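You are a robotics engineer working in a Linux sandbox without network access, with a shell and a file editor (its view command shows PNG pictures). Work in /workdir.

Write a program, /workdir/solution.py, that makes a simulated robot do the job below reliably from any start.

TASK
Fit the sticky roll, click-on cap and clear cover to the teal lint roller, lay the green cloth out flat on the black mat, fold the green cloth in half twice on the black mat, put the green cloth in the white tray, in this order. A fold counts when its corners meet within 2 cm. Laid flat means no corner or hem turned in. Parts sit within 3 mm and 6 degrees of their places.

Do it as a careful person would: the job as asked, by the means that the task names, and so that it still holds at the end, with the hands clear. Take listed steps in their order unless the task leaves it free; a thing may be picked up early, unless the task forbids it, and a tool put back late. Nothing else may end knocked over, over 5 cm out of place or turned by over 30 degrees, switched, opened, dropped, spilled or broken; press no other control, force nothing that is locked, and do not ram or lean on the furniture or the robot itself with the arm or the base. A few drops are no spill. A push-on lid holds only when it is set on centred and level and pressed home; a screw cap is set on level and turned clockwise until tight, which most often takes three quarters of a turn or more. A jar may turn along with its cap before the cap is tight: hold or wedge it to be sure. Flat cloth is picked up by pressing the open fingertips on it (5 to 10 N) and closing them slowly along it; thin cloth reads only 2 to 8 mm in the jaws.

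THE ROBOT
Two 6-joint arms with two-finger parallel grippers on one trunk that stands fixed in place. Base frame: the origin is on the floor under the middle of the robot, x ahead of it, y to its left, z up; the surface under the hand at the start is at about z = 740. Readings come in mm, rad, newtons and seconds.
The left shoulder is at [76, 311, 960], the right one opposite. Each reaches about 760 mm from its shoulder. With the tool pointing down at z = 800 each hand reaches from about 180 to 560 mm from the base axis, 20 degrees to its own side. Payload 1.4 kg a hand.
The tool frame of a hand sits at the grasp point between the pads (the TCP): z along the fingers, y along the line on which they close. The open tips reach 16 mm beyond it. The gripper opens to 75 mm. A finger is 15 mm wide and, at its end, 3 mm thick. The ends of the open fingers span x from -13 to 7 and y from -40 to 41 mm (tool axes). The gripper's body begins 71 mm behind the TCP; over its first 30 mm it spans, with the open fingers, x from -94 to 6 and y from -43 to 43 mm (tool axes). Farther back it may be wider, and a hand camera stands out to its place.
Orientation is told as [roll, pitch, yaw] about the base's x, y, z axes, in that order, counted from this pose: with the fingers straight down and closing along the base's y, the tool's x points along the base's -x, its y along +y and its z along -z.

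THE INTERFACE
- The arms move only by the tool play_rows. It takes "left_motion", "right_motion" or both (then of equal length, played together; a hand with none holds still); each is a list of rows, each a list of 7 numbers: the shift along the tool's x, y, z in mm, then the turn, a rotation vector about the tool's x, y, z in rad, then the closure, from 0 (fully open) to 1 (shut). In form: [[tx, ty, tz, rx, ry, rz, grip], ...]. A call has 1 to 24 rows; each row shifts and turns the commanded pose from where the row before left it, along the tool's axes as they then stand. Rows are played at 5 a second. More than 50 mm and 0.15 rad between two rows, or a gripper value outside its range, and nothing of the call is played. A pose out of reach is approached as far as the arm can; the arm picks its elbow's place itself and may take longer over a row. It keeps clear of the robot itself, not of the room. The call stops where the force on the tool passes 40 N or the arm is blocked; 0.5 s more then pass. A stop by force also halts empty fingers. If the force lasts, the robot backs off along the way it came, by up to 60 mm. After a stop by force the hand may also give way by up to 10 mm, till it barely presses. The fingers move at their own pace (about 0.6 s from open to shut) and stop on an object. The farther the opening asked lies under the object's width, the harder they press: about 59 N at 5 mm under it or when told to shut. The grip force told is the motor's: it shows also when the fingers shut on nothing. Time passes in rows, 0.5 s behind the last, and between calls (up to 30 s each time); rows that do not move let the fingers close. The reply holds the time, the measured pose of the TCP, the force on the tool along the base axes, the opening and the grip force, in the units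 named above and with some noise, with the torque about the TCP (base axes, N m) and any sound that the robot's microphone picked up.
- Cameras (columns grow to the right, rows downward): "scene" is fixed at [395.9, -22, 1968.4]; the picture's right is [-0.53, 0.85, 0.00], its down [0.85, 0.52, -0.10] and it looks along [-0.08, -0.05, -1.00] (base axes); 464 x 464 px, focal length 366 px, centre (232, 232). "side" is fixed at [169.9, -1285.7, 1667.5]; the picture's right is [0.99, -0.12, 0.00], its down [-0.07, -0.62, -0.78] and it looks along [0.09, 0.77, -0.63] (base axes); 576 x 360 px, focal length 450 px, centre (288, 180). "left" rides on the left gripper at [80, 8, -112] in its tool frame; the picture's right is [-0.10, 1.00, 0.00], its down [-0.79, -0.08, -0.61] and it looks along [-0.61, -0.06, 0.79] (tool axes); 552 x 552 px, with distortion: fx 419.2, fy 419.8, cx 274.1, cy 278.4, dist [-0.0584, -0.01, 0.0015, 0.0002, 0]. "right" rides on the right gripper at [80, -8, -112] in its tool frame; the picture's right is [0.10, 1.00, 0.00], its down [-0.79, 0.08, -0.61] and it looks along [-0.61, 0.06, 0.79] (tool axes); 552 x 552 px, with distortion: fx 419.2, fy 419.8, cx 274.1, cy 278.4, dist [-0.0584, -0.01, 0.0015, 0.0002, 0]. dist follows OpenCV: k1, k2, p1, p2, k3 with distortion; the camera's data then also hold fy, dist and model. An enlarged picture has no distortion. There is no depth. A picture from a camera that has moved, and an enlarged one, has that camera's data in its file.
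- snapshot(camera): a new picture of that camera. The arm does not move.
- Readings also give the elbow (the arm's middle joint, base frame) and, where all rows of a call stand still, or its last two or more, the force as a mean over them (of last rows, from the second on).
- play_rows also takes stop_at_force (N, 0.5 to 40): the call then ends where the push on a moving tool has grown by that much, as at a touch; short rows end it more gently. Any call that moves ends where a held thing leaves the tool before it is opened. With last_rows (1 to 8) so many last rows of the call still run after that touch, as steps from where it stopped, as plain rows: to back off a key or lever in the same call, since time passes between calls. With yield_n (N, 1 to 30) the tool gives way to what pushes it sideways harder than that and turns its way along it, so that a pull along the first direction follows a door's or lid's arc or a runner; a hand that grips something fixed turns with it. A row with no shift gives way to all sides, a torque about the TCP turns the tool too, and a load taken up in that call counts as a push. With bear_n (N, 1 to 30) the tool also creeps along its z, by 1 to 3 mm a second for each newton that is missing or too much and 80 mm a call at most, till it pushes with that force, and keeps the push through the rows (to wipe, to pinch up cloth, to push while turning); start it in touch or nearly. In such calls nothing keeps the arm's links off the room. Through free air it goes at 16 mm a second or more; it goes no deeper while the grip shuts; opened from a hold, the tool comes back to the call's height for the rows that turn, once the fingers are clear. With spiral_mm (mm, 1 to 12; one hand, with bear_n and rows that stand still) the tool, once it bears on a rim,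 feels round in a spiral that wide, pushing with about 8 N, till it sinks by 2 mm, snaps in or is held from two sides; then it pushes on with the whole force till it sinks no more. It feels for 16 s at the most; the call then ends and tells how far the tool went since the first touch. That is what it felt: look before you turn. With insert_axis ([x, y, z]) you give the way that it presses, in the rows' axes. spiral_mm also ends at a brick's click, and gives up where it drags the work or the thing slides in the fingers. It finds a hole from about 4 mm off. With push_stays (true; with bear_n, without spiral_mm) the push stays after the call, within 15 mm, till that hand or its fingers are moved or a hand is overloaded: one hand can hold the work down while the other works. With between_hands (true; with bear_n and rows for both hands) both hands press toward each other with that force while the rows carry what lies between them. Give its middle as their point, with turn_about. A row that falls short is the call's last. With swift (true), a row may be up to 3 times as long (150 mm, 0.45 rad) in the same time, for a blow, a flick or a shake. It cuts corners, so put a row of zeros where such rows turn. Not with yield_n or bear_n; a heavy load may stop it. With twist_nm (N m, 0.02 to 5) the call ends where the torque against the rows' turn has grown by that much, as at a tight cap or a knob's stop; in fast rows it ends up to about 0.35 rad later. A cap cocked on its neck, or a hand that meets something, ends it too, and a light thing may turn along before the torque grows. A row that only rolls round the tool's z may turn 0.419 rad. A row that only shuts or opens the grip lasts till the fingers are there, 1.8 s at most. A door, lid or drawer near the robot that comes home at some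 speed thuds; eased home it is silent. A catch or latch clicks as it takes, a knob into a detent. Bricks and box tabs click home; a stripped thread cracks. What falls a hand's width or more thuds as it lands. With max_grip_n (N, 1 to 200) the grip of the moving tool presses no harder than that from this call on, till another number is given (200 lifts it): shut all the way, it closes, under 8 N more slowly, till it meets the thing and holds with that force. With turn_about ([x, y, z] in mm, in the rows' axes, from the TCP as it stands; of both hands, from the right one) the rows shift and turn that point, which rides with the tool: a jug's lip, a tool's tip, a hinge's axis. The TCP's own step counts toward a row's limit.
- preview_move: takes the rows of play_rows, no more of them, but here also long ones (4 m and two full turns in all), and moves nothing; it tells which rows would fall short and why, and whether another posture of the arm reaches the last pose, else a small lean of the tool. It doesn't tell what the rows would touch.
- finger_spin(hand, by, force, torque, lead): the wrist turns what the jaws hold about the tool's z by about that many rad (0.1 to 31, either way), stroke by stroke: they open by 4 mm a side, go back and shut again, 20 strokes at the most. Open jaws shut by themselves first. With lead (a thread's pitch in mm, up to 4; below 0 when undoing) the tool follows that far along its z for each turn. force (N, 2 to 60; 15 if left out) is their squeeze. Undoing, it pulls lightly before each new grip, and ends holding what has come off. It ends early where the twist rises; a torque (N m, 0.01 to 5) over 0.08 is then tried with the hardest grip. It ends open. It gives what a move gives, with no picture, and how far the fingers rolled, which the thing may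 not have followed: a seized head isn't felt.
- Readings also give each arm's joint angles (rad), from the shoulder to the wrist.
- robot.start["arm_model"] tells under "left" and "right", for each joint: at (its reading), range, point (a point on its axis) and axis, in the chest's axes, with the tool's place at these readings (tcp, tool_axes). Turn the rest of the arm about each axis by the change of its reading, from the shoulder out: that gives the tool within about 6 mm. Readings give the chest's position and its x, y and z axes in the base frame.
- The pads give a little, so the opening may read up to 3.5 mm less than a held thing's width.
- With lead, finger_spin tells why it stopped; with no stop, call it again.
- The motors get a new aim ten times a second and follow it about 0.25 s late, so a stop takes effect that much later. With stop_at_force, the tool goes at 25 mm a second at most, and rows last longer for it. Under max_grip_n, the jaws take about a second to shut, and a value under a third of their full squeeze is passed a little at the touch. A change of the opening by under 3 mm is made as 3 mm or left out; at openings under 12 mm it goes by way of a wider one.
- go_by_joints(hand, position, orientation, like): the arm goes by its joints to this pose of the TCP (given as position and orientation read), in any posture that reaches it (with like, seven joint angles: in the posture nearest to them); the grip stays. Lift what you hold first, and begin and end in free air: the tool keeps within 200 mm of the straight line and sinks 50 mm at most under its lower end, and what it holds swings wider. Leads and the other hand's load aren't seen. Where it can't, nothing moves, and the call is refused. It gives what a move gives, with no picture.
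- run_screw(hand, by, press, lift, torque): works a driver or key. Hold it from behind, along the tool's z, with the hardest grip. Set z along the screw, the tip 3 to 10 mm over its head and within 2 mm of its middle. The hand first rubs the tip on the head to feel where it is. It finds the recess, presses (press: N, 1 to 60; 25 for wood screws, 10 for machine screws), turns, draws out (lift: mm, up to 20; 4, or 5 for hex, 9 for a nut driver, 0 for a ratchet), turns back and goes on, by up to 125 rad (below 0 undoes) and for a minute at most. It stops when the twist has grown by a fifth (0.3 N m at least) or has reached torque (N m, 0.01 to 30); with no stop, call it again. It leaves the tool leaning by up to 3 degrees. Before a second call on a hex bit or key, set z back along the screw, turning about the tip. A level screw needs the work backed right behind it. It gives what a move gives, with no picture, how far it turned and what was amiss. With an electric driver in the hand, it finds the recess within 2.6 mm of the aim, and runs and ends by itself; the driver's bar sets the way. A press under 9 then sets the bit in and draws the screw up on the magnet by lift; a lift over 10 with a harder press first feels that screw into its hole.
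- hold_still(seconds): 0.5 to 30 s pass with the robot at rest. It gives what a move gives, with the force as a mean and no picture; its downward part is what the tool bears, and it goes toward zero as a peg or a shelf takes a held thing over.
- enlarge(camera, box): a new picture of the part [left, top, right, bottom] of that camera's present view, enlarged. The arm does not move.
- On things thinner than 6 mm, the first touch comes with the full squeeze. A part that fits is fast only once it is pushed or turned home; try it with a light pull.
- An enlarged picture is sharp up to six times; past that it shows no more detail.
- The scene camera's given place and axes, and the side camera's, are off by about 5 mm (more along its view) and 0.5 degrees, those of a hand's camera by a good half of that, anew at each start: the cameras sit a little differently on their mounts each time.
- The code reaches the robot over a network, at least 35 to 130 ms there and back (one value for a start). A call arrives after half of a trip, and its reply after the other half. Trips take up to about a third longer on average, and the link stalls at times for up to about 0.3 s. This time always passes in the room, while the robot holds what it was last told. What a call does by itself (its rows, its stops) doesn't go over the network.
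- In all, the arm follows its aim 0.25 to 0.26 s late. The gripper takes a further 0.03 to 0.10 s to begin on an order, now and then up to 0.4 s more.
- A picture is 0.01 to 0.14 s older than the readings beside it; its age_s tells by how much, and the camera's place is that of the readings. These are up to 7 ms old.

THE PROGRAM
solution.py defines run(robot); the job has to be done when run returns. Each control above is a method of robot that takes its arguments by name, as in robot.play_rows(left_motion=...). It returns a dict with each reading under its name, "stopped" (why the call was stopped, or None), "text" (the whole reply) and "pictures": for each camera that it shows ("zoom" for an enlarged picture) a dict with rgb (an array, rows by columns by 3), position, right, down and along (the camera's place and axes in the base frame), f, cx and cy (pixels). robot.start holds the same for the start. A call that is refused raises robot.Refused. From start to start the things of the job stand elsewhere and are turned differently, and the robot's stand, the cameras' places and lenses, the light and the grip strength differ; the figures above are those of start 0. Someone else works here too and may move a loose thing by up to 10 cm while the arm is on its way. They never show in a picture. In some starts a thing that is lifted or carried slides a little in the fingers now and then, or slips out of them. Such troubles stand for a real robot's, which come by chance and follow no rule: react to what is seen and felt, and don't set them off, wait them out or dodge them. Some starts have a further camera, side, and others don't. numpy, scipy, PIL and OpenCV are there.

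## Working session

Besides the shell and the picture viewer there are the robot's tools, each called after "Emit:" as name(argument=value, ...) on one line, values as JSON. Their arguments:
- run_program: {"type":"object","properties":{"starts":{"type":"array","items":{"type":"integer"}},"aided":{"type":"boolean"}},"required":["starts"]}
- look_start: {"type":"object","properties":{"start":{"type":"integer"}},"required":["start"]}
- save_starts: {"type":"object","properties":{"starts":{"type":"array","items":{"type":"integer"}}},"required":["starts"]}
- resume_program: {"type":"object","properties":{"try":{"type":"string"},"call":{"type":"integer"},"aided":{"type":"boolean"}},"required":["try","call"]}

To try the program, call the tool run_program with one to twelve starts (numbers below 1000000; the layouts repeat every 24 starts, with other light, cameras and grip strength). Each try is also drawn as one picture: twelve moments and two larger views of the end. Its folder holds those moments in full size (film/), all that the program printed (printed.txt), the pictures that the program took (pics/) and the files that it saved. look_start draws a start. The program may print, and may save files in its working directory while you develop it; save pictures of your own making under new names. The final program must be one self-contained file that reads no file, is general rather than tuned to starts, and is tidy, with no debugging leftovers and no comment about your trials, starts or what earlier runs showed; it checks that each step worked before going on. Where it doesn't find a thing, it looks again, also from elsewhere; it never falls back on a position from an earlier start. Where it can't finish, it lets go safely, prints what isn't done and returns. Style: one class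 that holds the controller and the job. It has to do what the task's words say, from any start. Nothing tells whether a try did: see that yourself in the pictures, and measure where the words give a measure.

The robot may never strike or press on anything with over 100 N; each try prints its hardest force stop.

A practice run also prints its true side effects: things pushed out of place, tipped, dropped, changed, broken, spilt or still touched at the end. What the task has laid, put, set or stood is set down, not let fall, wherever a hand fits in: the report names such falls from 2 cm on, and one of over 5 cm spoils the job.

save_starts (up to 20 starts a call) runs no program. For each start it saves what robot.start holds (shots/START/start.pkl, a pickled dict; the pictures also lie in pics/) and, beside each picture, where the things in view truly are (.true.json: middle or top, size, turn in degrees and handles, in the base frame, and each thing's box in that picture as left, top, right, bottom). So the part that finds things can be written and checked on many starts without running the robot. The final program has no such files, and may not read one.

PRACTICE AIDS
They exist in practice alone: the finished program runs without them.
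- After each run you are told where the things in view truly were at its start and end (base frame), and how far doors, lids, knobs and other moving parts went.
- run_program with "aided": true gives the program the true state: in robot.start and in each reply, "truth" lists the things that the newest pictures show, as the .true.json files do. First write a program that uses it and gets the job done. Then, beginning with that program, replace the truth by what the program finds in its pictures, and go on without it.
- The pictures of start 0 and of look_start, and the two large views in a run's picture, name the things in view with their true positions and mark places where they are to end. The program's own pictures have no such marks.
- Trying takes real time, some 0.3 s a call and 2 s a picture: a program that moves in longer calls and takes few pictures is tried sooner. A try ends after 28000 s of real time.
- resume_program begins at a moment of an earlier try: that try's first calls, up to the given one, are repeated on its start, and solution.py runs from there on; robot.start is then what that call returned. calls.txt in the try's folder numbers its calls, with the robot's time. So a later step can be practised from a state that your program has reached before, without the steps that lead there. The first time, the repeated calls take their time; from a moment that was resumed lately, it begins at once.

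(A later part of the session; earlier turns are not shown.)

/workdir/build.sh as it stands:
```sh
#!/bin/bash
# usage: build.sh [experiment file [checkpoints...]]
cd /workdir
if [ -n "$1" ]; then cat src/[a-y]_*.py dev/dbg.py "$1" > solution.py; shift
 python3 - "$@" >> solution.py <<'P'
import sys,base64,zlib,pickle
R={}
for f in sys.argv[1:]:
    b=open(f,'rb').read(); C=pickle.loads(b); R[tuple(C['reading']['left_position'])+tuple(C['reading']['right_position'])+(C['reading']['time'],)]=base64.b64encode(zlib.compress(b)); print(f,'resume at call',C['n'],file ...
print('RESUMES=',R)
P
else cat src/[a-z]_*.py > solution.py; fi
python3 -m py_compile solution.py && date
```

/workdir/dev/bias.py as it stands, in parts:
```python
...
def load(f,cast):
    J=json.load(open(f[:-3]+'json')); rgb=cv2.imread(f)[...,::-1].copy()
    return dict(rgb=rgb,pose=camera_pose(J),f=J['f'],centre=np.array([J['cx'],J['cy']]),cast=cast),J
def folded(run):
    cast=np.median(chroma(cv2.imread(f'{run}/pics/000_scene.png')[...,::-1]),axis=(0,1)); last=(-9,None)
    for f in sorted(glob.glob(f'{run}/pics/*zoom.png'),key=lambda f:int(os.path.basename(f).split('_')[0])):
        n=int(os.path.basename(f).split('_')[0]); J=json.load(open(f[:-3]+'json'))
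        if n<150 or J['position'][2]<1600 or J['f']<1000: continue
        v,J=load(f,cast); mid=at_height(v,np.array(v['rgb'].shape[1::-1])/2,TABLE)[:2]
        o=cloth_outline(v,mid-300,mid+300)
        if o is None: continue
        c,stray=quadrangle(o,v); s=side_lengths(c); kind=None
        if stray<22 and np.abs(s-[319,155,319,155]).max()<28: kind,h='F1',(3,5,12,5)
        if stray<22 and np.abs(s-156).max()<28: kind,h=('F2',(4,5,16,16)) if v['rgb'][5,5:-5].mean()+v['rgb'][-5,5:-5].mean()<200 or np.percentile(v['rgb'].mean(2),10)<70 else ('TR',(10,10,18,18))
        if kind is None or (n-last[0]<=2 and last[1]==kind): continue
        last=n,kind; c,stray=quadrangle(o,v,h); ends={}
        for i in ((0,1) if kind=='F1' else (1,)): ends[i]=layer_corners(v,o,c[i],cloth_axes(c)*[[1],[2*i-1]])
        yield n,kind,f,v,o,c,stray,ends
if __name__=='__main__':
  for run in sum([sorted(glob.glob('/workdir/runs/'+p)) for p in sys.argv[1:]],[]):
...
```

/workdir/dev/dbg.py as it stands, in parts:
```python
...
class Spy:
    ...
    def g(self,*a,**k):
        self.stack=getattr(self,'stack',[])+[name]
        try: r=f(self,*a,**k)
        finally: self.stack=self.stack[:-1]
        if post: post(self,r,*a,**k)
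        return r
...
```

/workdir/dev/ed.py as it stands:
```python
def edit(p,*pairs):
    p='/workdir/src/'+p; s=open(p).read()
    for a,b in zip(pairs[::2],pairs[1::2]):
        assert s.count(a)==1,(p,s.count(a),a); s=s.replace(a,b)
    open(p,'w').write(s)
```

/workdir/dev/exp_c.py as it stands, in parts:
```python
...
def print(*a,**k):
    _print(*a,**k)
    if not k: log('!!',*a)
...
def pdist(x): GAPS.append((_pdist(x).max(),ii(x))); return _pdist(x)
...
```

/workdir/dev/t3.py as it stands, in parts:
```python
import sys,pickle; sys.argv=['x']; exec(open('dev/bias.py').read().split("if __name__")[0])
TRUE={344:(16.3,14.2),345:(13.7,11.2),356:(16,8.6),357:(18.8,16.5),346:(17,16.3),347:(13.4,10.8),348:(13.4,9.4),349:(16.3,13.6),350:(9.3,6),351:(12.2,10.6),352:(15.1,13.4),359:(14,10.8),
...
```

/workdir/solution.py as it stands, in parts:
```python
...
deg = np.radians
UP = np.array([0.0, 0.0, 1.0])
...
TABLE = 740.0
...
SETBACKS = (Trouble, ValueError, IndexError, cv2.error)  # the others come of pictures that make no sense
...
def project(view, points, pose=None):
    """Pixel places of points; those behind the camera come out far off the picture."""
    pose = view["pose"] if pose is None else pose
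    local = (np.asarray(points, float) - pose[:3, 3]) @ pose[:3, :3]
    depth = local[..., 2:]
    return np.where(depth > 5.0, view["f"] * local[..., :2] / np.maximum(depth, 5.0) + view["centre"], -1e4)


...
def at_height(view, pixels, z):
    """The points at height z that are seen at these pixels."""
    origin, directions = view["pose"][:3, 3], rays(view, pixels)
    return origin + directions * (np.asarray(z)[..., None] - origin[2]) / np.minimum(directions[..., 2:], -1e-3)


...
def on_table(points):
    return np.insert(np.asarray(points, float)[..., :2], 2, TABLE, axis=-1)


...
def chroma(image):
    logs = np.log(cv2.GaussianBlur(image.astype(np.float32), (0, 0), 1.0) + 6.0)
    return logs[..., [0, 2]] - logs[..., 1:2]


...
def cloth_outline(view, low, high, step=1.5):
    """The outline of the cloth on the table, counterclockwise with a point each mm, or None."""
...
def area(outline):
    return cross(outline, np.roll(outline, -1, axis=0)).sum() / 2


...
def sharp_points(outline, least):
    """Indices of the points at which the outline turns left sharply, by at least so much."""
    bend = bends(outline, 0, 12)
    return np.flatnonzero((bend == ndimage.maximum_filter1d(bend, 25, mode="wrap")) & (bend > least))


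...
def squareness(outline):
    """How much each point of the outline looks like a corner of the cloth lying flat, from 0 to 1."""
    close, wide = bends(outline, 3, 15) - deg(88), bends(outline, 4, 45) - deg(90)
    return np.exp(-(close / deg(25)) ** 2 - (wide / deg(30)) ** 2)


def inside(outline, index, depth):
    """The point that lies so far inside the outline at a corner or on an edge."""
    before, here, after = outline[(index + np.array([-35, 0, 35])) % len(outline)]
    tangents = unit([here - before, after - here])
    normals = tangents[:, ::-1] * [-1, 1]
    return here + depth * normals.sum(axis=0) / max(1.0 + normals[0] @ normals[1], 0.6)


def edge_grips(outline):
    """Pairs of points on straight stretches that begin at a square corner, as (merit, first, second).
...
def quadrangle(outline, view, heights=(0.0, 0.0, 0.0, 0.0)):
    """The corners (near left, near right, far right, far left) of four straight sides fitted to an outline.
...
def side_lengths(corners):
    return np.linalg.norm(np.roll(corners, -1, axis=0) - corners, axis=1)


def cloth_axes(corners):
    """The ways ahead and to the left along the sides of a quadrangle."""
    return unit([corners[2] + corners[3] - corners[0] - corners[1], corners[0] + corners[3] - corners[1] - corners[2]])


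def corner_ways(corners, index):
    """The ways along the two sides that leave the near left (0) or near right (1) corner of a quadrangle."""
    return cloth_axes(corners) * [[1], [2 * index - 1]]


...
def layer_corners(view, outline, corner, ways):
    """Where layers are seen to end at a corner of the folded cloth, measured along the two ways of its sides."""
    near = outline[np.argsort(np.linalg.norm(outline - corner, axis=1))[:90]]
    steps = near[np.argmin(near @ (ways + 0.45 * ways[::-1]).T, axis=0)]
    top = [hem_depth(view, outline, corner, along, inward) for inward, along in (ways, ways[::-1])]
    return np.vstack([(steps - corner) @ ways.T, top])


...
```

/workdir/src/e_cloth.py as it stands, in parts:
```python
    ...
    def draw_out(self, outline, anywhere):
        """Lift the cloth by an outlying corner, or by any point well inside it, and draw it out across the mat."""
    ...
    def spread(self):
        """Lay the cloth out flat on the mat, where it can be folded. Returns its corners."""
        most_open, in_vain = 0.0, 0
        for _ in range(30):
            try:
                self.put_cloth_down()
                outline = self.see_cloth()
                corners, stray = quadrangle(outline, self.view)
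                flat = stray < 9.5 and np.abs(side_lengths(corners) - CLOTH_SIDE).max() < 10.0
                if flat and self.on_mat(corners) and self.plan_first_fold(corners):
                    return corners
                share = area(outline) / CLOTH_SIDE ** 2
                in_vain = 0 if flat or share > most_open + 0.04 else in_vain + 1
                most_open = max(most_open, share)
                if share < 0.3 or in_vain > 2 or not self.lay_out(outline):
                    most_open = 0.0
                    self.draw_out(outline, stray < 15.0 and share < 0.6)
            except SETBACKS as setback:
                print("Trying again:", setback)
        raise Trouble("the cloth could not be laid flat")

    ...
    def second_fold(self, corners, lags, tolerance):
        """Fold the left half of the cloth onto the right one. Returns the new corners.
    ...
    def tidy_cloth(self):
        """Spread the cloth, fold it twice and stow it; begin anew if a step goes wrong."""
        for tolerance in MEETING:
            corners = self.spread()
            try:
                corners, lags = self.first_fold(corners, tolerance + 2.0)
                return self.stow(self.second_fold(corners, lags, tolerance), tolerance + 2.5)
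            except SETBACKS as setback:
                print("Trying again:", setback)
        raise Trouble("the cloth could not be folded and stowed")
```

View /workdir/dev/t.png

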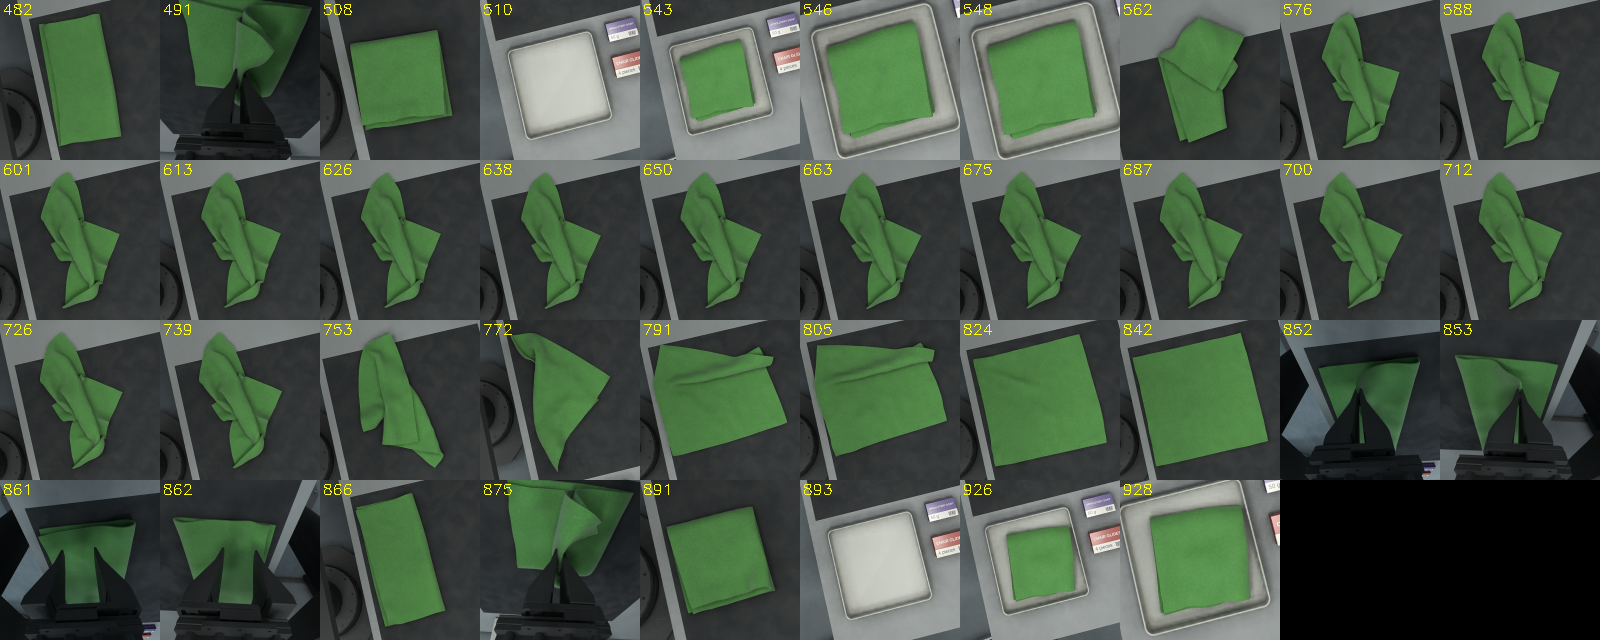

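```bash
cd /workdir; mkdir -p dev/bak7; cp src/*.py dev/bak7/; python3 - <<'E'
exec(open('dev/ed.py').read())
edit('e_cloth.py',
'''        most_open, in_vain = 0.0, 0
        for _ in range(30):''','''        most_open, in_vain, failures = 0.0, 0, 0
        for _ in range(30):''',
'''                    self.draw_out(outline, stray < 15.0 and share < 0.6)
            except SETBACKS as setback:
''','''                    self.draw_out(outline, failures > 1 or (stray < 15.0 and share < 0.6))
                failures = 0
            except SETBACKS as setback:
                failures += 1
''',
'self.second_fold(corners, lags, tolerance), tolerance + 2.5)','self.second_fold(corners, lags, tolerance), tolerance)')
E
./build.sh; diff dev/final_v4.py solution.py; python3 dev/undef.py | grep -v "unused local"; awk 'length>120' src/*.py
cat > dev/t4.py <<'E'
import sys; sys.argv=['x']; exec(open('dev/bias.py').read().split("if __name__")[0])
run='/workdir/runs/108_start354'; cast=np.median(chroma(cv2.imread(f'{run}/pics/000_scene.png')[...,::-1]),axis=(0,1)); ims=[]
for n in (576,650,739):
    v,J=load(f'{run}/pics/{n}_zoom.png',cast); mid=at_height(v,np.array(v['rgb'].shape[1::-1])/2,TABLE)[:2]; o=cloth_outline(v,mid-300,mid+300)
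    m=o.mean(0); tips=sharp_points(o,deg(30)); mer=np.linalg.norm(o[tips]-m,axis=1)*(1+.5*squareness(o)[tips]); im=v['rgb'][...,::-1].copy()
    print(n,'share %.2f'%(area(o)/315**2),'lay grips',[round(g[0],2) for g in edge_grips(o) if g[0]>.2],[(int(a),inside(o,t,26.).round()) for a,t in sorted(zip(mer,tips),reverse=True)[:4]])
E
python3 dev/t4.py
```

```text
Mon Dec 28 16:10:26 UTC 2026
2110c2110
<         most_open, in_vain = 0.0, 0
---
>         most_open, in_vain, failures = 0.0, 0, 0
2124c2124,2125
<                     self.draw_out(outline, stray < 15.0 and share < 0.6)
---
>                     self.draw_out(outline, failures > 1 or (stray < 15.0 and share < 0.6))
>                 failures = 0
2125a2127
>                 failures += 1
2241c2243
<                 return self.stow(self.second_fold(corners, lags, tolerance), tolerance + 2.5)
---
>                 return self.stow(self.second_fold(corners, lags, tolerance), tolerance)
undefined attrs set()
unused {'__init__', 'work'}
576 share 0.38 lay grips [np.float64(0.45), np.float64(0.4)] [(278, array([410., 163.])), (181, array([ 366., -136.])), (173, array([485.,  -7.])), (133, array([ 427., -106.]))]
650 share 0.40 lay grips [np.float64(0.39)] [(283, array([403., 184.])), (187, array([ 369., -118.])), (181, array([489.,   6.])), (130, array([426., -85.]))]
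739 share 0.41 lay grips [np.float64(0.44), np.float64(0.41), np.float64(0.44)] [(290, array([388., 208.])), (197, array([ 380., -100.])), (186, array([491.,  34.])), (114, array([341., 123.]))]
```

View /workdir/runs/108_start355/film.png

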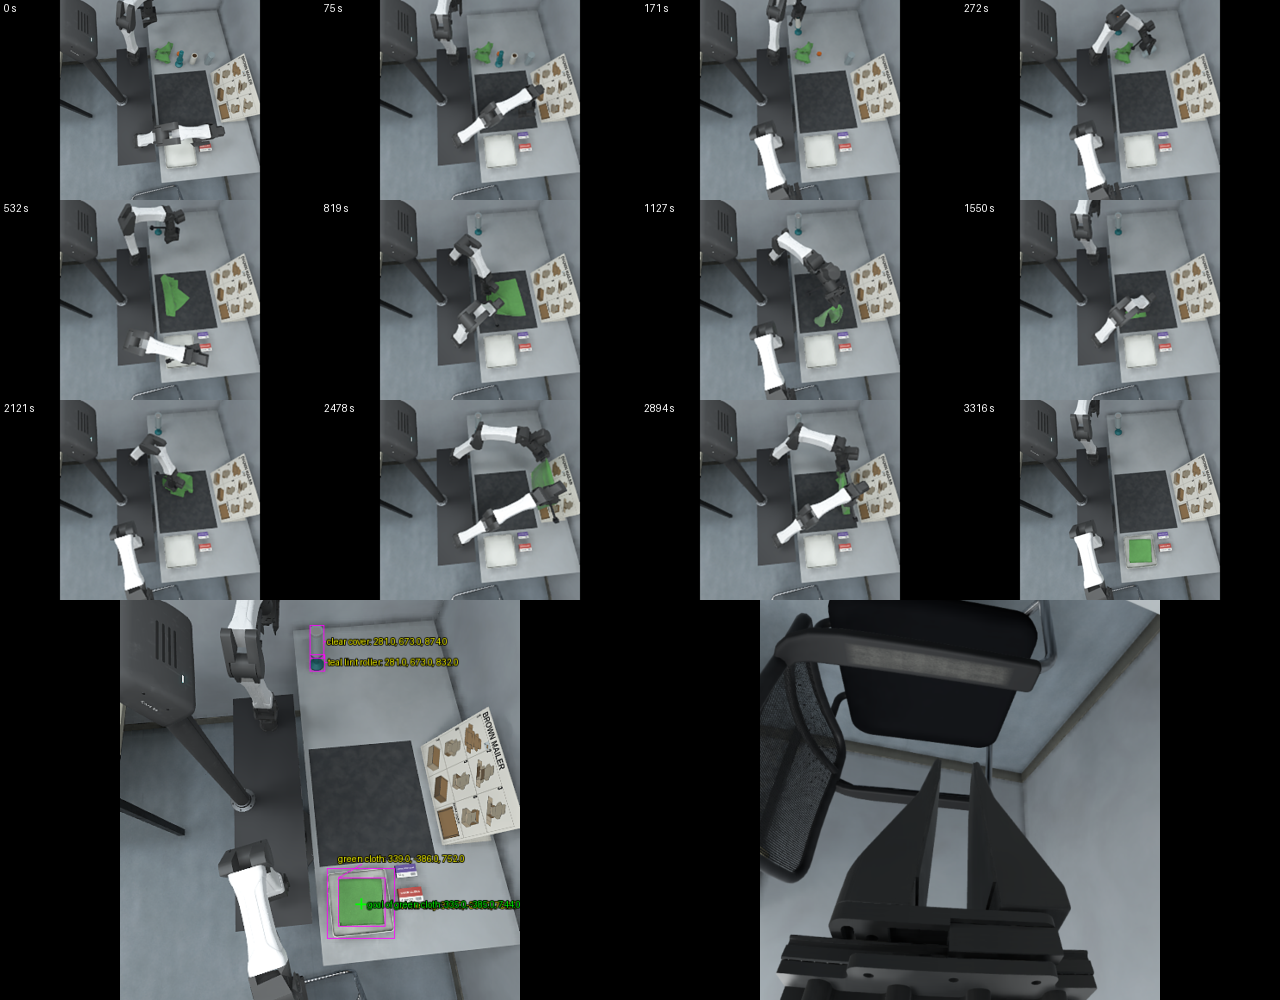

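```bash
cd /workdir; python3 - <<'E'
exec(open('dev/ed.py').read())
edit('e_cloth.py','if share < 0.3 or in_vain > 2 or not','if share < 0.3 or max(in_vain, failures) > 2 or not')
E
./build.sh; cp solution.py dev/final_v5.py; diff dev/final_v4.py solution.py; python3 dev/undef.py | grep -v "unused local"; awk 'length>120' solution.py
```

```text
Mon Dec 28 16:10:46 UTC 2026
2110c2110
<         most_open, in_vain = 0.0, 0
---
>         most_open, in_vain, failures = 0.0, 0, 0
2122c2122
<                 if share < 0.3 or in_vain > 2 or not self.lay_out(outline):
---
>                 if share < 0.3 or max(in_vain, failures) > 2 or not self.lay_out(outline):
2124c2124,2125
<                     self.draw_out(outline, stray < 15.0 and share < 0.6)
---
>                     self.draw_out(outline, failures > 1 or (stray < 15.0 and share < 0.6))
>                 failures = 0
2125a2127
>                 failures += 1
2241c2243
<                 return self.stow(self.second_fold(corners, lags, tolerance), tolerance + 2.5)
---
>                 return self.stow(self.second_fold(corners, lags, tolerance), tolerance)
undefined attrs set()
unused {'__init__', 'work'}
```

Emit:
run_program(starts=[360,361,365,366,369,372,374,378,379,380,381,383])

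```text
start 360: the program ran to its end; ended at 789 s after 458 calls; force stops 0; side effects: none; picture: runs/109_start360/film.png
truly, at the start (base frame, mm): teal lint roller middle [488.0, 79.0, 832.0], turned -100.0 degrees; sticky roll middle [644.0, 100.0, 790.0], turned -118.0 degrees; clear cover middle [478.0, 184.0, 800.0], turned -87.0 degrees; click-on cap middle [651.0, 204.0, 746.0], turned 73.0 degrees; green cloth middle [329.0, 167.0, 762.0], its own corners [[237.0, 199.0, 747.0], [329.0, 123.0, 741.0], [275.0, 91.0, 776.0], [427.0, 289.0, 746.0]], 23% lying open; black mat top [475.0, -205.0, 740.0], turned -90.0 degrees; cloth tray top [385.0, -585.0, 744.0], turned -90.0 degrees
truly, at the end (base frame, mm): teal lint roller middle [477.0, 460.0, 832.0], turned -55.0 degrees; sticky roll middle [477.0, 460.0, 864.0], turned -90.0 degrees; clear cover middle [476.0, 460.0, 874.0], turned -46.0 degrees; click-on cap middle [477.0, 460.0, 921.0], turned 121.0 degrees; green cloth middle [382.0, -591.0, 752.0], its own corners [[305.0, -664.0, 758.0], [304.0, -665.0, 746.0], [308.0, -670.0, 751.0], [310.0, -670.0, 754.0]], 25% lying open; black mat top [475.0, -205.0, 740.0], turned -90.0 degrees; cloth tray top [385.0, -585.0, 744.0], turned -90.0 degrees; white tray middle [385.0, -585.0, 752.0], turned -90.0 degrees
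Trying again: the corners of the cloth lie 17 mm apart
Trying again: the corners of the cloth lie 31 mm apart
The job is done.

start 361: the program ran to its end; ended at 736 s after 420 calls; force stops 0; side effects: none; picture: runs/109_start361/film.png
truly, at the start (base frame, mm): teal lint roller middle [517.0, 256.0, 832.0], turned -90.0 degrees; sticky roll middle [554.0, 386.0, 790.0], turned -176.0 degrees; clear cover middle [763.0, 245.0, 800.0], turned -118.0 degrees; click-on cap middle [592.0, 293.0, 746.0], turned 97.0 degrees; green cloth middle [345.0, 325.0, 762.0], its own corners [[265.0, 375.0, 749.0], [332.0, 283.0, 741.0], [306.0, 234.0, 775.0], [436.0, 426.0, 742.0]], 23% lying open; black mat top [475.0, -55.0, 740.0], turned -90.0 degrees; cloth tray top [385.0, -435.0, 744.0], turned -90.0 degrees
truly, at the end (base frame, mm): teal lint roller middle [298.0, 671.0, 832.0], turned -26.0 degrees; sticky roll middle [298.0, 671.0, 864.0], turned -126.0 degrees; clear cover middle [299.0, 671.0, 874.0], turned -97.0 degrees; click-on cap middle [298.0, 671.0, 921.0], turned 154.0 degrees; green cloth middle [389.0, -443.0, 757.0], its own corners [[313.0, -506.0, 746.0], [316.0, -519.0, 749.0], [310.0, -517.0, 751.0], [313.0, -514.0, 757.0]], 25% lying open; black mat top [475.0, -55.0, 740.0], turned -90.0 degrees; cloth tray top [385.0, -435.0, 744.0], turned -90.0 degrees; white tray middle [385.0, -435.0, 752.0], turned -90.0 degrees
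Trying again: the fingers missed the cap
Trying again: the corners of the cloth lie 19 mm apart
The job is done.

start 365: the program ran to its end; ended at 1237 s after 611 calls; force stops 0; side effects: none; picture: runs/109_start365/film.png
truly, at the start (base frame, mm): teal lint roller middle [486.0, 171.0, 832.0], turned 166.0 degrees; sticky roll middle [618.0, 232.0, 790.0], turned -179.0 degrees; clear cover middle [587.0, 115.0, 800.0], turned 163.0 degrees; click-on cap middle [444.0, 322.0, 746.0], turned -166.0 degrees; green cloth middle [308.0, 102.0, 764.0], its own corners [[216.0, 128.0, 755.0], [301.0, 65.0, 742.0], [248.0, 45.0, 769.0], [390.0, 229.0, 743.0]], 23% lying open; black mat top [425.0, -205.0, 740.0], turned -90.0 degrees; cloth tray top [335.0, -585.0, 744.0], turned -90.0 degrees
truly, at the end (base frame, mm): teal lint roller middle [450.0, 497.0, 832.0], turned -145.0 degrees; sticky roll middle [450.0, 497.0, 864.0], turned -140.0 degrees; clear cover middle [451.0, 497.0, 874.0], turned -147.0 degrees; click-on cap middle [450.0, 497.0, 921.0], turned -140.0 degrees; green cloth middle [342.0, -588.0, 755.0], its own corners [[269.0, -660.0, 746.0], [268.0, -662.0, 749.0], [263.0, -665.0, 753.0], [261.0, -659.0, 756.0]], 25% lying open; black mat top [425.0, -205.0, 740.0], turned -90.0 degrees; cloth tray top [335.0, -585.0, 744.0], turned -90.0 degrees; white tray middle [335.0, -585.0, 752.0], turned -90.0 degrees
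Trying again: the cloth could not be carried: stopped in row 6 (left hand): the held thing left the tool; the commanded pose is now the measured one
Trying again: the corners of the cloth lie 20 mm apart
Trying again: the cloth could not be carried: stopped in row 5 (left hand): the held thing left the tool; the commanded pose is now the measured one
Trying again: the corners of the cloth lie 46 mm apart
The job is done.

start 366: the program ran to its end; ended at 1983 s after 1013 calls; force stops 0; side effects: none; picture: runs/109_start366/film.png
truly, at the start (base frame, mm): teal lint roller middle [489.0, 229.0, 832.0], turned 110.0 degrees; sticky roll middle [536.0, 339.0, 790.0], turned -42.0 degrees; clear cover middle [597.0, 251.0, 800.0], turned -68.0 degrees; click-on cap middle [481.0, 440.0, 746.0], turned 120.0 degrees; green cloth middle [332.0, 335.0, 763.0], its own corners [[244.0, 374.0, 742.0], [328.0, 300.0, 742.0], [258.0, 300.0, 756.0], [427.0, 454.0, 745.0]], 22% lying open; black mat top [475.0, -55.0, 740.0], turned -90.0 degrees; cloth tray top [385.0, -435.0, 744.0], turned -90.0 degrees; white tray middle [385.0, -435.0, 752.0], turned -90.0 degrees; upholstery soap pack middle [570.0, -345.0, 749.0], turned 0.0 degrees; chair glide pack middle [570.0, -430.0, 749.0], turned 0.0 degrees
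truly, at the end (base frame, mm): teal lint roller middle [293.0, 670.0, 832.0], turned 176.0 degrees; sticky roll middle [293.0, 670.0, 864.0], turned 18.0 degrees; clear cover middle [292.0, 671.0, 874.0], turned 0.0 degrees; click-on cap middle [293.0, 670.0, 921.0], turned 177.0 degrees; green cloth middle [378.0, -439.0, 752.0], its own corners [[302.0, -512.0, 759.0], [300.0, -513.0, 746.0], [303.0, -518.0, 751.0], [304.0, -515.0, 755.0]], 26% lying open; black mat top [475.0, -55.0, 740.0], turned -90.0 degrees; cloth tray top [385.0, -435.0, 744.0], turned -90.0 degrees; white tray middle [385.0, -435.0, 752.0], turned -90.0 degrees
Trying again: the corners of the cloth lie 15 mm apart
Trying again: the corners of the cloth lie 16 mm apart
Trying again: the corners of the cloth lie 14 mm apart
Trying again: the corners of the cloth lie 22 mm apart
Trying again: the cloth could not be carried: stopped in row 5 (left hand): the held thing left the tool; the commanded pose is now the measured one
Trying again: the cloth could not be carried: stopped in row 5 (right hand): the held thing left the tool; the commanded pose is now the measured one
Trying again: the corners of the cloth lie 15 mm apart
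The job is done.

start 369: the program ran to its end; ended at 4498 s after 2170 calls; force stops 1, the hardest at 40 N; side effects: none; picture: runs/109_start369/film.png
truly, at the start (base frame, mm): teal lint roller middle [675.0, 341.0, 832.0], turned 175.0 degrees; sticky roll middle [513.0, 330.0, 790.0], turned 177.0 degrees; clear cover middle [537.0, 225.0, 800.0], turned -127.0 degrees; click-on cap middle [626.0, 260.0, 746.0], turned -120.0 degrees; green cloth middle [387.0, 342.0, 763.0], its own corners [[299.0, 391.0, 747.0], [380.0, 298.0, 742.0], [321.0, 285.0, 769.0], [482.0, 465.0, 744.0]], 24% lying open; black mat top [525.0, -55.0, 740.0], turned -90.0 degrees; cloth tray top [435.0, -435.0, 744.0], turned -90.0 degrees
truly, at the end (base frame, mm): teal lint roller middle [350.0, 629.0, 832.0], turned -140.0 degrees; sticky roll middle [351.0, 629.0, 864.0], turned -135.0 degrees; clear cover middle [351.0, 628.0, 874.0], turned -68.0 degrees; click-on cap middle [350.0, 629.0, 921.0], turned -5.0 degrees; green cloth middle [438.0, -434.0, 752.0], its own corners [[365.0, -510.0, 748.0], [358.0, -506.0, 761.0], [362.0, -514.0, 757.0], [370.0, -512.0, 753.0]], 26% lying open; black mat top [525.0, -55.0, 740.0], turned -90.0 degrees; cloth tray top [435.0, -435.0, 744.0], turned -90.0 degrees
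Trying again: the fingers missed the cloth
Trying again: the corners of the cloth lie 15 mm apart
Trying again: the corners of the cloth lie 71 mm apart
Trying again: the fingers missed the cloth
Trying again: the cloth could not be carried: it slipped out of the fingers
Trying again: the fingers missed the cloth
Trying again: the fingers missed the cloth
Trying again: the cloth is not neatly folded
Trying again: the fingers missed the cloth
Trying again: the fingers missed the cloth
Trying again: the corners of the cloth lie 29 mm apart
Trying again: the corners of the cloth lie 47 mm apart
Trying again: the fingers missed the cloth
Trying again: the fingers missed the cloth
Trying again: the fingers missed the cloth
Trying again: the corners of the cloth lie 17 mm apart
Trying again: the fingers missed the cloth
Trying again: the corners of the cloth lie 18 mm apart
Trying again: the fingers missed the cloth
Trying again: the arms were stopped on their way
Trying again: a hand met something on its way to the cloth
Trying again: no clear way for the right arm
Trying again: no clear way for the right arm
Trying again: no clear way for the right arm
Trying again: the fingers missed the cloth
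Trying again: the cloth is not neatly folded
Trying again: the fingers missed the cloth
Trying again: the corners of the cloth lie 17 mm apart
Trying again: no clear way for the right arm
Trying again: the corners of the cloth lie 17 mm apart
Trying again: the corners of the cloth lie 22 mm apart
Trying again: the corners of the cloth lie 25 mm apart
Trying again: the corners of the cloth lie 22 mm apart
The job is done.

start 372: the program ran to its end; ended at 1961 s after 1002 calls; force stops 0; side effects: none; picture: runs/109_start372/film.png
truly, at the start (base frame, mm): teal lint roller middle [653.0, 333.0, 832.0], turned -122.0 degrees; sticky roll middle [409.0, 335.0, 790.0], turned 12.0 degrees; clear cover middle [563.0, 462.0, 800.0], turned -91.0 degrees; click-on cap middle [551.0, 284.0, 746.0], turned -97.0 degrees; green cloth middle [301.0, 424.0, 766.0], its own corners [[221.0, 471.0, 751.0], [289.0, 379.0, 741.0], [259.0, 338.0, 789.0], [396.0, 542.0, 746.0]], 22% lying open; black mat top [425.0, -5.0, 740.0], turned -90.0 degrees; cloth tray top [335.0, -385.0, 744.0], turned -90.0 degrees; white tray middle [335.0, -385.0, 752.0], turned -90.0 degrees; upholstery soap pack middle [520.0, -295.0, 749.0], turned 0.0 degrees; chair glide pack middle [520.0, -380.0, 749.0], turned 0.0 degrees
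truly, at the end (base frame, mm): teal lint roller middle [270.0, 682.0, 832.0], turned -62.0 degrees; sticky roll middle [270.0, 682.0, 864.0], turned 74.0 degrees; clear cover middle [269.0, 681.0, 874.0], turned -44.0 degrees; click-on cap middle [270.0, 682.0, 921.0], turned -32.0 degrees; green cloth middle [331.0, -388.0, 753.0], its own corners [[255.0, -468.0, 754.0], [252.0, -456.0, 746.0], [261.0, -464.0, 761.0], [256.0, -467.0, 757.0]], 25% lying open; black mat top [425.0, -5.0, 740.0], turned -90.0 degrees; cloth tray top [335.0, -385.0, 744.0], turned -90.0 degrees; white tray middle [335.0, -385.0, 752.0], turned -90.0 degrees
Trying again: the fingers missed the cloth
Trying again: the cloth is not neatly folded
Trying again: the right arm was stopped on its way: out of reach
Trying again: the fingers missed the cloth
Trying again: the corners of the cloth lie 16 mm apart
Trying again: the right arm was stopped on its way: out of reach
Trying again: the right arm was stopped on its way: out of reach
The job is done.

start 374: the program ran to its end; ended at 515 s after 311 calls; force stops 0; side effects: none; picture: runs/109_start374/film.png
truly, at the start (base frame, mm): teal lint roller middle [535.0, 350.0, 832.0], turned -144.0 degrees; sticky roll middle [730.0, 166.0, 790.0], turned 23.0 degrees; clear cover middle [640.0, 122.0, 800.0], turned 41.0 degrees; click-on cap middle [521.0, 166.0, 746.0], turned 42.0 degrees; green cloth middle [342.0, 206.0, 764.0], its own corners [[272.0, 270.0, 756.0], [333.0, 157.0, 742.0], [292.0, 128.0, 784.0], [431.0, 328.0, 745.0]], 22% lying open; black mat top [475.0, -155.0, 740.0], turned -90.0 degrees; cloth tray top [385.0, -535.0, 744.0], turned -90.0 degrees
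truly, at the end (base frame, mm): teal lint roller middle [547.0, 350.0, 832.0], turned -143.0 degrees; sticky roll middle [548.0, 350.0, 864.0], turned 89.0 degrees; clear cover middle [549.0, 350.0, 874.0], turned 66.0 degrees; click-on cap middle [547.0, 350.0, 921.0], turned 55.0 degrees; green cloth middle [398.0, -546.0, 755.0], its own corners [[319.0, -618.0, 747.0], [323.0, -624.0, 748.0], [324.0, -626.0, 753.0], [319.0, -613.0, 759.0]], 26% lying open; black mat top [475.0, -155.0, 740.0], turned -90.0 degrees; cloth tray top [385.0, -535.0, 744.0], turned -90.0 degrees; white tray middle [385.0, -535.0, 752.0], turned -90.0 degrees
Trying again: the fingers missed the cap
The job is done.

start 378: the program ran to its end; ended at 1351 s after 733 calls; force stops 0; side effects: none; picture: runs/109_start378/film.png
truly, at the start (base frame, mm): teal lint roller middle [698.0, 244.0, 832.0], turned 96.0 degrees; sticky roll middle [497.0, 349.0, 790.0], turned -157.0 degrees; clear cover middle [613.0, 419.0, 800.0], turned 32.0 degrees; click-on cap middle [455.0, 201.0, 746.0], turned 10.0 degrees; green cloth middle [347.0, 305.0, 762.0], its own corners [[258.0, 340.0, 745.0], [344.0, 267.0, 741.0], [297.0, 227.0, 768.0], [426.0, 440.0, 746.0]], 22% lying open; black mat top [475.0, -55.0, 740.0], turned -90.0 degrees; cloth tray top [385.0, -435.0, 744.0], turned -90.0 degrees
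truly, at the end (base frame, mm): teal lint roller middle [331.0, 647.0, 832.0], turned 154.0 degrees; sticky roll middle [331.0, 647.0, 864.0], turned -110.0 degrees; clear cover middle [331.0, 648.0, 874.0], turned 75.0 degrees; click-on cap middle [331.0, 647.0, 921.0], turned 64.0 degrees; green cloth middle [381.0, -432.0, 755.0], its own corners [[301.0, -500.0, 754.0], [300.0, -503.0, 758.0], [296.0, -496.0, 762.0], [309.0, -512.0, 746.0]], 26% lying open; black mat top [475.0, -55.0, 740.0], turned -90.0 degrees; cloth tray top [385.0, -435.0, 744.0], turned -90.0 degrees; white tray middle [385.0, -435.0, 752.0], turned -90.0 degrees
Trying again: the corners of the cloth lie 17 mm apart
Trying again: the corners of the cloth lie 21 mm apart
Trying again: the corners of the cloth lie 15 mm apart
Trying again: the corners of the cloth lie 16 mm apart
The job is done.

start 379: the program ran to its end; ended at 835 s after 462 calls; force stops 0; side effects: none; picture: runs/109_start379/film.png
truly, at the start (base frame, mm): teal lint roller middle [426.0, 319.0, 832.0], turned 33.0 degrees; sticky roll middle [544.0, 327.0, 790.0], turned -109.0 degrees; clear cover middle [674.0, 312.0, 800.0], turned 144.0 degrees; click-on cap middle [441.0, 419.0, 746.0], turned -106.0 degrees; green cloth middle [300.0, 420.0, 765.0], its own corners [[217.0, 467.0, 754.0], [292.0, 383.0, 742.0], [227.0, 372.0, 771.0], [404.0, 535.0, 742.0]], 21% lying open; black mat top [425.0, -5.0, 740.0], turned -90.0 degrees; cloth tray top [335.0, -385.0, 744.0], turned -90.0 degrees; white tray middle [335.0, -385.0, 752.0], turned -90.0 degrees; upholstery soap pack middle [520.0, -295.0, 749.0], turned 0.0 degrees; chair glide pack middle [520.0, -380.0, 749.0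], turned 0.0 degrees
truly, at the end (base frame, mm): teal lint roller middle [287.0, 682.0, 832.0], turned 91.0 degrees; sticky roll middle [287.0, 682.0, 864.0], turned -47.0 degrees; clear cover middle [288.0, 683.0, 874.0], turned -153.0 degrees; click-on cap middle [287.0, 682.0, 921.0], turned -76.0 degrees; green cloth middle [335.0, -388.0, 755.0], its own corners [[253.0, -458.0, 751.0], [255.0, -461.0, 749.0], [261.0, -462.0, 746.0], [250.0, -448.0, 756.0]], 25% lying open; black mat top [425.0, -5.0, 740.0], turned -90.0 degrees; cloth tray top [335.0, -385.0, 744.0], turned -90.0 degrees; white tray middle [335.0, -385.0, 752.0], turned -90.0 degrees
Trying again: the right arm was stopped on its way: out of reach
The job is done.

start 380: the program ran to its end; ended at 1600 s after 887 calls; force stops 0; side effects: none; picture: runs/109_start380/film.png
truly, at the start (base frame, mm): teal lint roller middle [533.0, 208.0, 832.0], turned -178.0 degrees; sticky roll middle [474.0, 313.0, 790.0], turned 93.0 degrees; clear cover middle [706.0, 162.0, 800.0], turned 175.0 degrees; click-on cap middle [635.0, 159.0, 746.0], turned 176.0 degrees; green cloth middle [372.0, 304.0, 764.0], its own corners [[293.0, 354.0, 758.0], [364.0, 258.0, 741.0], [325.0, 227.0, 780.0], [457.0, 429.0, 746.0]], 22% lying open; black mat top [475.0, -105.0, 740.0], turned -90.0 degrees; cloth tray top [385.0, -485.0, 744.0], turned -90.0 degrees
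truly, at the end (base frame, mm): teal lint roller middle [315.0, 655.0, 832.0], turned -110.0 degrees; sticky roll middle [315.0, 655.0, 864.0], turned 149.0 degrees; clear cover middle [315.0, 654.0, 874.0], turned -115.0 degrees; click-on cap middle [315.0, 655.0, 921.0], turned -128.0 degrees; green cloth middle [390.0, -498.0, 756.0], its own corners [[315.0, -573.0, 747.0], [310.0, -571.0, 750.0], [309.0, -569.0, 754.0], [313.0, -567.0, 758.0]], 25% lying open; black mat top [475.0, -105.0, 740.0], turned -90.0 degrees; cloth tray top [385.0, -485.0, 744.0], turned -90.0 degrees; white tray middle [385.0, -485.0, 752.0], turned -90.0 degrees
Trying again: the corners of the cloth lie 21 mm apart
Trying again: the corners of the cloth lie 24 mm apart
Trying again: the fingers missed the cloth
Trying again: the corners of the cloth lie 18 mm apart
Trying again: the fingers missed the cloth
Trying again: the cloth could not be carried: stopped in row 21 (left hand): the held thing left the tool; the commanded pose is now the measured one
Trying again: the fingers missed the cloth
Trying again: the corners of the cloth lie 16 mm apart
Trying again: the fingers missed the cloth
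The job is done.

start 381: the program ran to its end; ended at 2919 s after 1475 calls; force stops 1, the hardest at 40 N; side effects: none; picture: runs/109_start381/film.png
truly, at the start (base frame, mm): teal lint roller middle [490.0, 96.0, 832.0], turned -78.0 degrees; sticky roll middle [697.0, 91.0, 790.0], turned 96.0 degrees; clear cover middle [603.0, 72.0, 800.0], turned -51.0 degrees; click-on cap middle [537.0, 200.0, 746.0], turned 129.0 degrees; green cloth middle [345.0, 120.0, 763.0], its own corners [[259.0, 162.0, 743.0], [342.0, 78.0, 741.0], [270.0, 74.0, 766.0], [437.0, 245.0, 744.0]], 23% lying open; black mat top [475.0, -205.0, 740.0], turned -90.0 degrees; cloth tray top [385.0, -585.0, 744.0], turned -90.0 degrees
truly, at the end (base frame, mm): teal lint roller middle [474.0, 430.0, 832.0], turned -27.0 degrees; sticky roll middle [474.0, 430.0, 864.0], turned 135.0 degrees; clear cover middle [475.0, 430.0, 874.0], turned -8.0 degrees; click-on cap middle [474.0, 430.0, 921.0], turned 160.0 degrees; green cloth middle [381.0, -592.0, 755.0], its own corners [[307.0, -666.0, 758.0], [308.0, -666.0, 748.0], [311.0, -670.0, 752.0], [307.0, -670.0, 755.0]], 25% lying open; black mat top [475.0, -205.0, 740.0], turned -90.0 degrees; cloth tray top [385.0, -585.0, 744.0], turned -90.0 degrees; white tray middle [385.0, -585.0, 752.0], turned -90.0 degrees
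Trying again: the corners of the cloth lie 25 mm apart
Trying again: the corners of the cloth lie 14 mm apart
Trying again: the cloth is not neatly folded
Trying again: the corners of the cloth lie 21 mm apart
Trying again: the corners of the cloth lie 19 mm apart
Trying again: the corners of the cloth lie 31 mm apart
Trying again: the corners of the cloth lie 19 mm apart
Trying again: the corners of the cloth lie 17 mm apart
Trying again: the cloth is not neatly folded
Trying again: the corners of the cloth lie 37 mm apart
Trying again: the corners of the cloth lie 26 mm apart
The job is done.

start 383: the program ran to its end; ended at 537 s after 324 calls; force stops 0; side effects: none; picture: runs/109_start383/film.png
truly, at the start (base frame, mm): teal lint roller middle [520.0, 164.0, 832.0], turned 179.0 degrees; sticky roll middle [571.0, 309.0, 790.0], turned 5.0 degrees; clear cover middle [745.0, 131.0, 800.0], turned 163.0 degrees; click-on cap middle [568.0, 239.0, 746.0], turned 3.0 degrees; green cloth middle [377.0, 240.0, 762.0], its own corners [[288.0, 275.0, 742.0], [375.0, 197.0, 742.0], [309.0, 183.0, 761.0], [475.0, 364.0, 745.0]], 23% lying open; black mat top [525.0, -155.0, 740.0], turned -90.0 degrees; cloth tray top [435.0, -535.0, 744.0], turned -90.0 degrees
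truly, at the end (base frame, mm): teal lint roller middle [413.0, 568.0, 832.0], turned -126.0 degrees; sticky roll middle [413.0, 568.0, 864.0], turned 45.0 degrees; clear cover middle [414.0, 569.0, 874.0], turned -157.0 degrees; click-on cap middle [413.0, 568.0, 921.0], turned 51.0 degrees; green cloth middle [434.0, -544.0, 756.0], its own corners [[354.0, -619.0, 751.0], [358.0, -620.0, 748.0], [354.0, -614.0, 747.0], [353.0, -610.0, 756.0]], 25% lying open; black mat top [525.0, -155.0, 740.0], turned -90.0 degrees; cloth tray top [435.0, -535.0, 744.0], turned -90.0 degrees; white tray middle [435.0, -535.0, 752.0], turned -90.0 degrees
The job is done.
```

```bash
cd /workdir; cmp solution.py dev/final_v5.py && echo same; python3 - <<'E'
import numpy as np
from scipy.spatial.distance import pdist
C={360:[[305,-664,758],[304,-665,746],[308,-670,751],[310,-670,754]],
361:[[313,-506,746],[316,-519,749],[310,-517,751],[313,-514,757]],
365:[[269,-660,746],[268,-662,749],[263,-665,753],[261,-659,756]],
366:[[302,-512,759],[300,-513,746],[303,-518,751],[304,-515,755]],
369:[[365,-510,748],[358,-506,761],[362,-514,757],[370,-512,753]],
372:[[255,-468,754],[252,-456,746],[261,-464,761],[256,-467,757]],
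374:[[319,-618,747],[323,-624,748],[324,-626,753],[319,-613,759]],
378:[[301,-500,754],[300,-503,758],[296,-496,762],[309,-512,746]],
379:[[253,-458,751],[255,-461,749],[261,-462,746],[250,-448,756]],
380:[[315,-573,747],[310,-571,750],[309,-569,754],[313,-567,758]],
381:[[307,-666,758],[308,-666,748],[311,-670,752],[307,-670,755]],
383:[[354,-619,751],[358,-620,748],[354,-614,747],[353,-610,756]]}
for k,c in C.items(): c=np.array(c,float); print(k,'3D %.1f  plan %.1f'%(pdist(c).max(),pdist(c[:,:2]).max()))
E
cat > dev/t2.py <<'E'
import sys; sys.argv=['x']; exec(open('dev/bias.py').read().split("if __name__")[0])
ims=[]
for run in sorted(glob.glob('/workdir/runs/109_*')):
    cast=np.median(chroma(cv2.imread(f'{run}/pics/000_scene.png')[...,::-1]),axis=(0,1))
    f=sorted(glob.glob(f'{run}/pics/*zoom.png'),key=lambda f:int(os.path.basename(f).split('_')[0]))[-1]
    v,J=load(f,cast); mid=at_height(v,np.array(v['rgb'].shape[1::-1])/2,TABLE)[:2]; o=cloth_outline(v,mid-300,mid+300)
    c,stray=quadrangle(o,v,(10,10,18,18)); e=layer_corners(v,o,c[1],corner_ways(c,1))
    ax=cloth_axes(c); g=np.mgrid[-30:70:0.25,-30:70:0.25]; P=c[1]+g[0][...,None]*ax[0]+g[1][...,None]*ax[1]
    u=project(v,on_table(P)+10*UP).astype(np.float32); im=cv2.remap(v['rgb'],u[...,0],u[...,1],cv2.INTER_CUBIC)
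    im=np.clip((im.astype(float)-np.percentile(im,2))*255/(np.percentile(im,98)-np.percentile(im,2)),0,255).astype(np.uint8)[...,::-1].copy()
    for p in e: cv2.circle(im,(int((p[1]+30)/.25),int((p[0]+30)/.25)),3,(0,0,255),-1)
    cv2.putText(im,f'{run[-3:]} seen {pdist(e).max():.1f}',(4,390),0,.6,(0,255,255),1); ims.append(im); print(run[-3:],side_lengths(c),'%.1f %.1f'%(stray,pdist(e).max()),e.round().tolist(),v['pose'][:3,3])
cv2.imwrite('dev/t.png',np.vstack([np.hstack(ims[i:i+4]) for i in (0,4,8)]))
E
python3 dev/t2.py
```

```text
same
360 3D 12.1  plan 7.8
361 3D 13.7  plan 13.3
365 3D 12.8  plan 8.1
366 3D 13.2  plan 6.1
369 3D 15.6  plan 13.4
372 3D 19.2  plan 12.4
374 3D 16.1  plan 13.9
378 3D 26.1  plan 20.6
379 3D 20.4  plan 17.8
380 3D 12.7  plan 7.2
381 3D 10.0  plan 5.7
383 3D 13.7  plan 11.2
360 [159. 156. 158. 161.] 4.9 8.7 [[-4.0, 4.0], [2.0, -2.0], [-3.0, 3.0]] [ 688. -251. 2277.]
361 [141. 151. 158. 156.] 8.7 1.5 [[1.0, -1.0], [2.0, -2.0], [1.0, -2.0]] [ 308. -301. 1876.]
365 [161. 152. 161. 159.] 5.6 4.8 [[-2.0, -3.0], [1.0, -6.0], [-2.0, -4.0]] [ 582. -120. 1952.]
366 [156. 156. 156. 162.] 4.3 2.9 [[-3.0, -1.0], [-0.0, -4.0], [-2.0, -3.0]] [ 578. -160. 1899.]
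369 [159. 165. 155. 157.] 4.6 8.7 [[-1.0, 7.0], [4.0, -0.0], [-1.0, 6.0]] [ 477. -376. 1840.]
372 [153. 152. 155. 162.] 6.4 2.1 [[-3.0, -3.0], [-2.0, -4.0], [-2.0, -2.0]] [ 542. -174. 2253.]
374 [168. 154. 150. 157.] 6.3 12.6 [[3.0, 2.0], [5.0, 0.0], [-1.0, 12.0]] [ 526. -361. 1886.]
378 [152. 159. 156. 160.] 5.8 6.8 [[-3.0, 3.0], [1.0, -2.0], [-3.0, 2.0]] [ 458.  -17. 1928.]
379 [153. 151. 165. 161.] 7.1 11.1 [[-2.0, -1.0], [5.0, -9.0], [-1.0, -6.0]] [ 571.  179. 1894.]
380 [152. 148. 161. 160.] 8.5 2.1 [[-5.0, -3.0], [-3.0, -4.0], [-3.0, -3.0]] [ 609.  -82. 1878.]
381 [157. 149. 167. 161.] 6.2 3.2 [[-4.0, -8.0], [-3.0, -9.0], [-4.0, -7.0]] [ 599.    7. 1940.]
383 [157. 147. 153. 157.] 5.1 8.7 [[-2.0, 6.0], [2.0, -2.0], [-1.0, 4.0]] [ 623. -290. 1921.]
```

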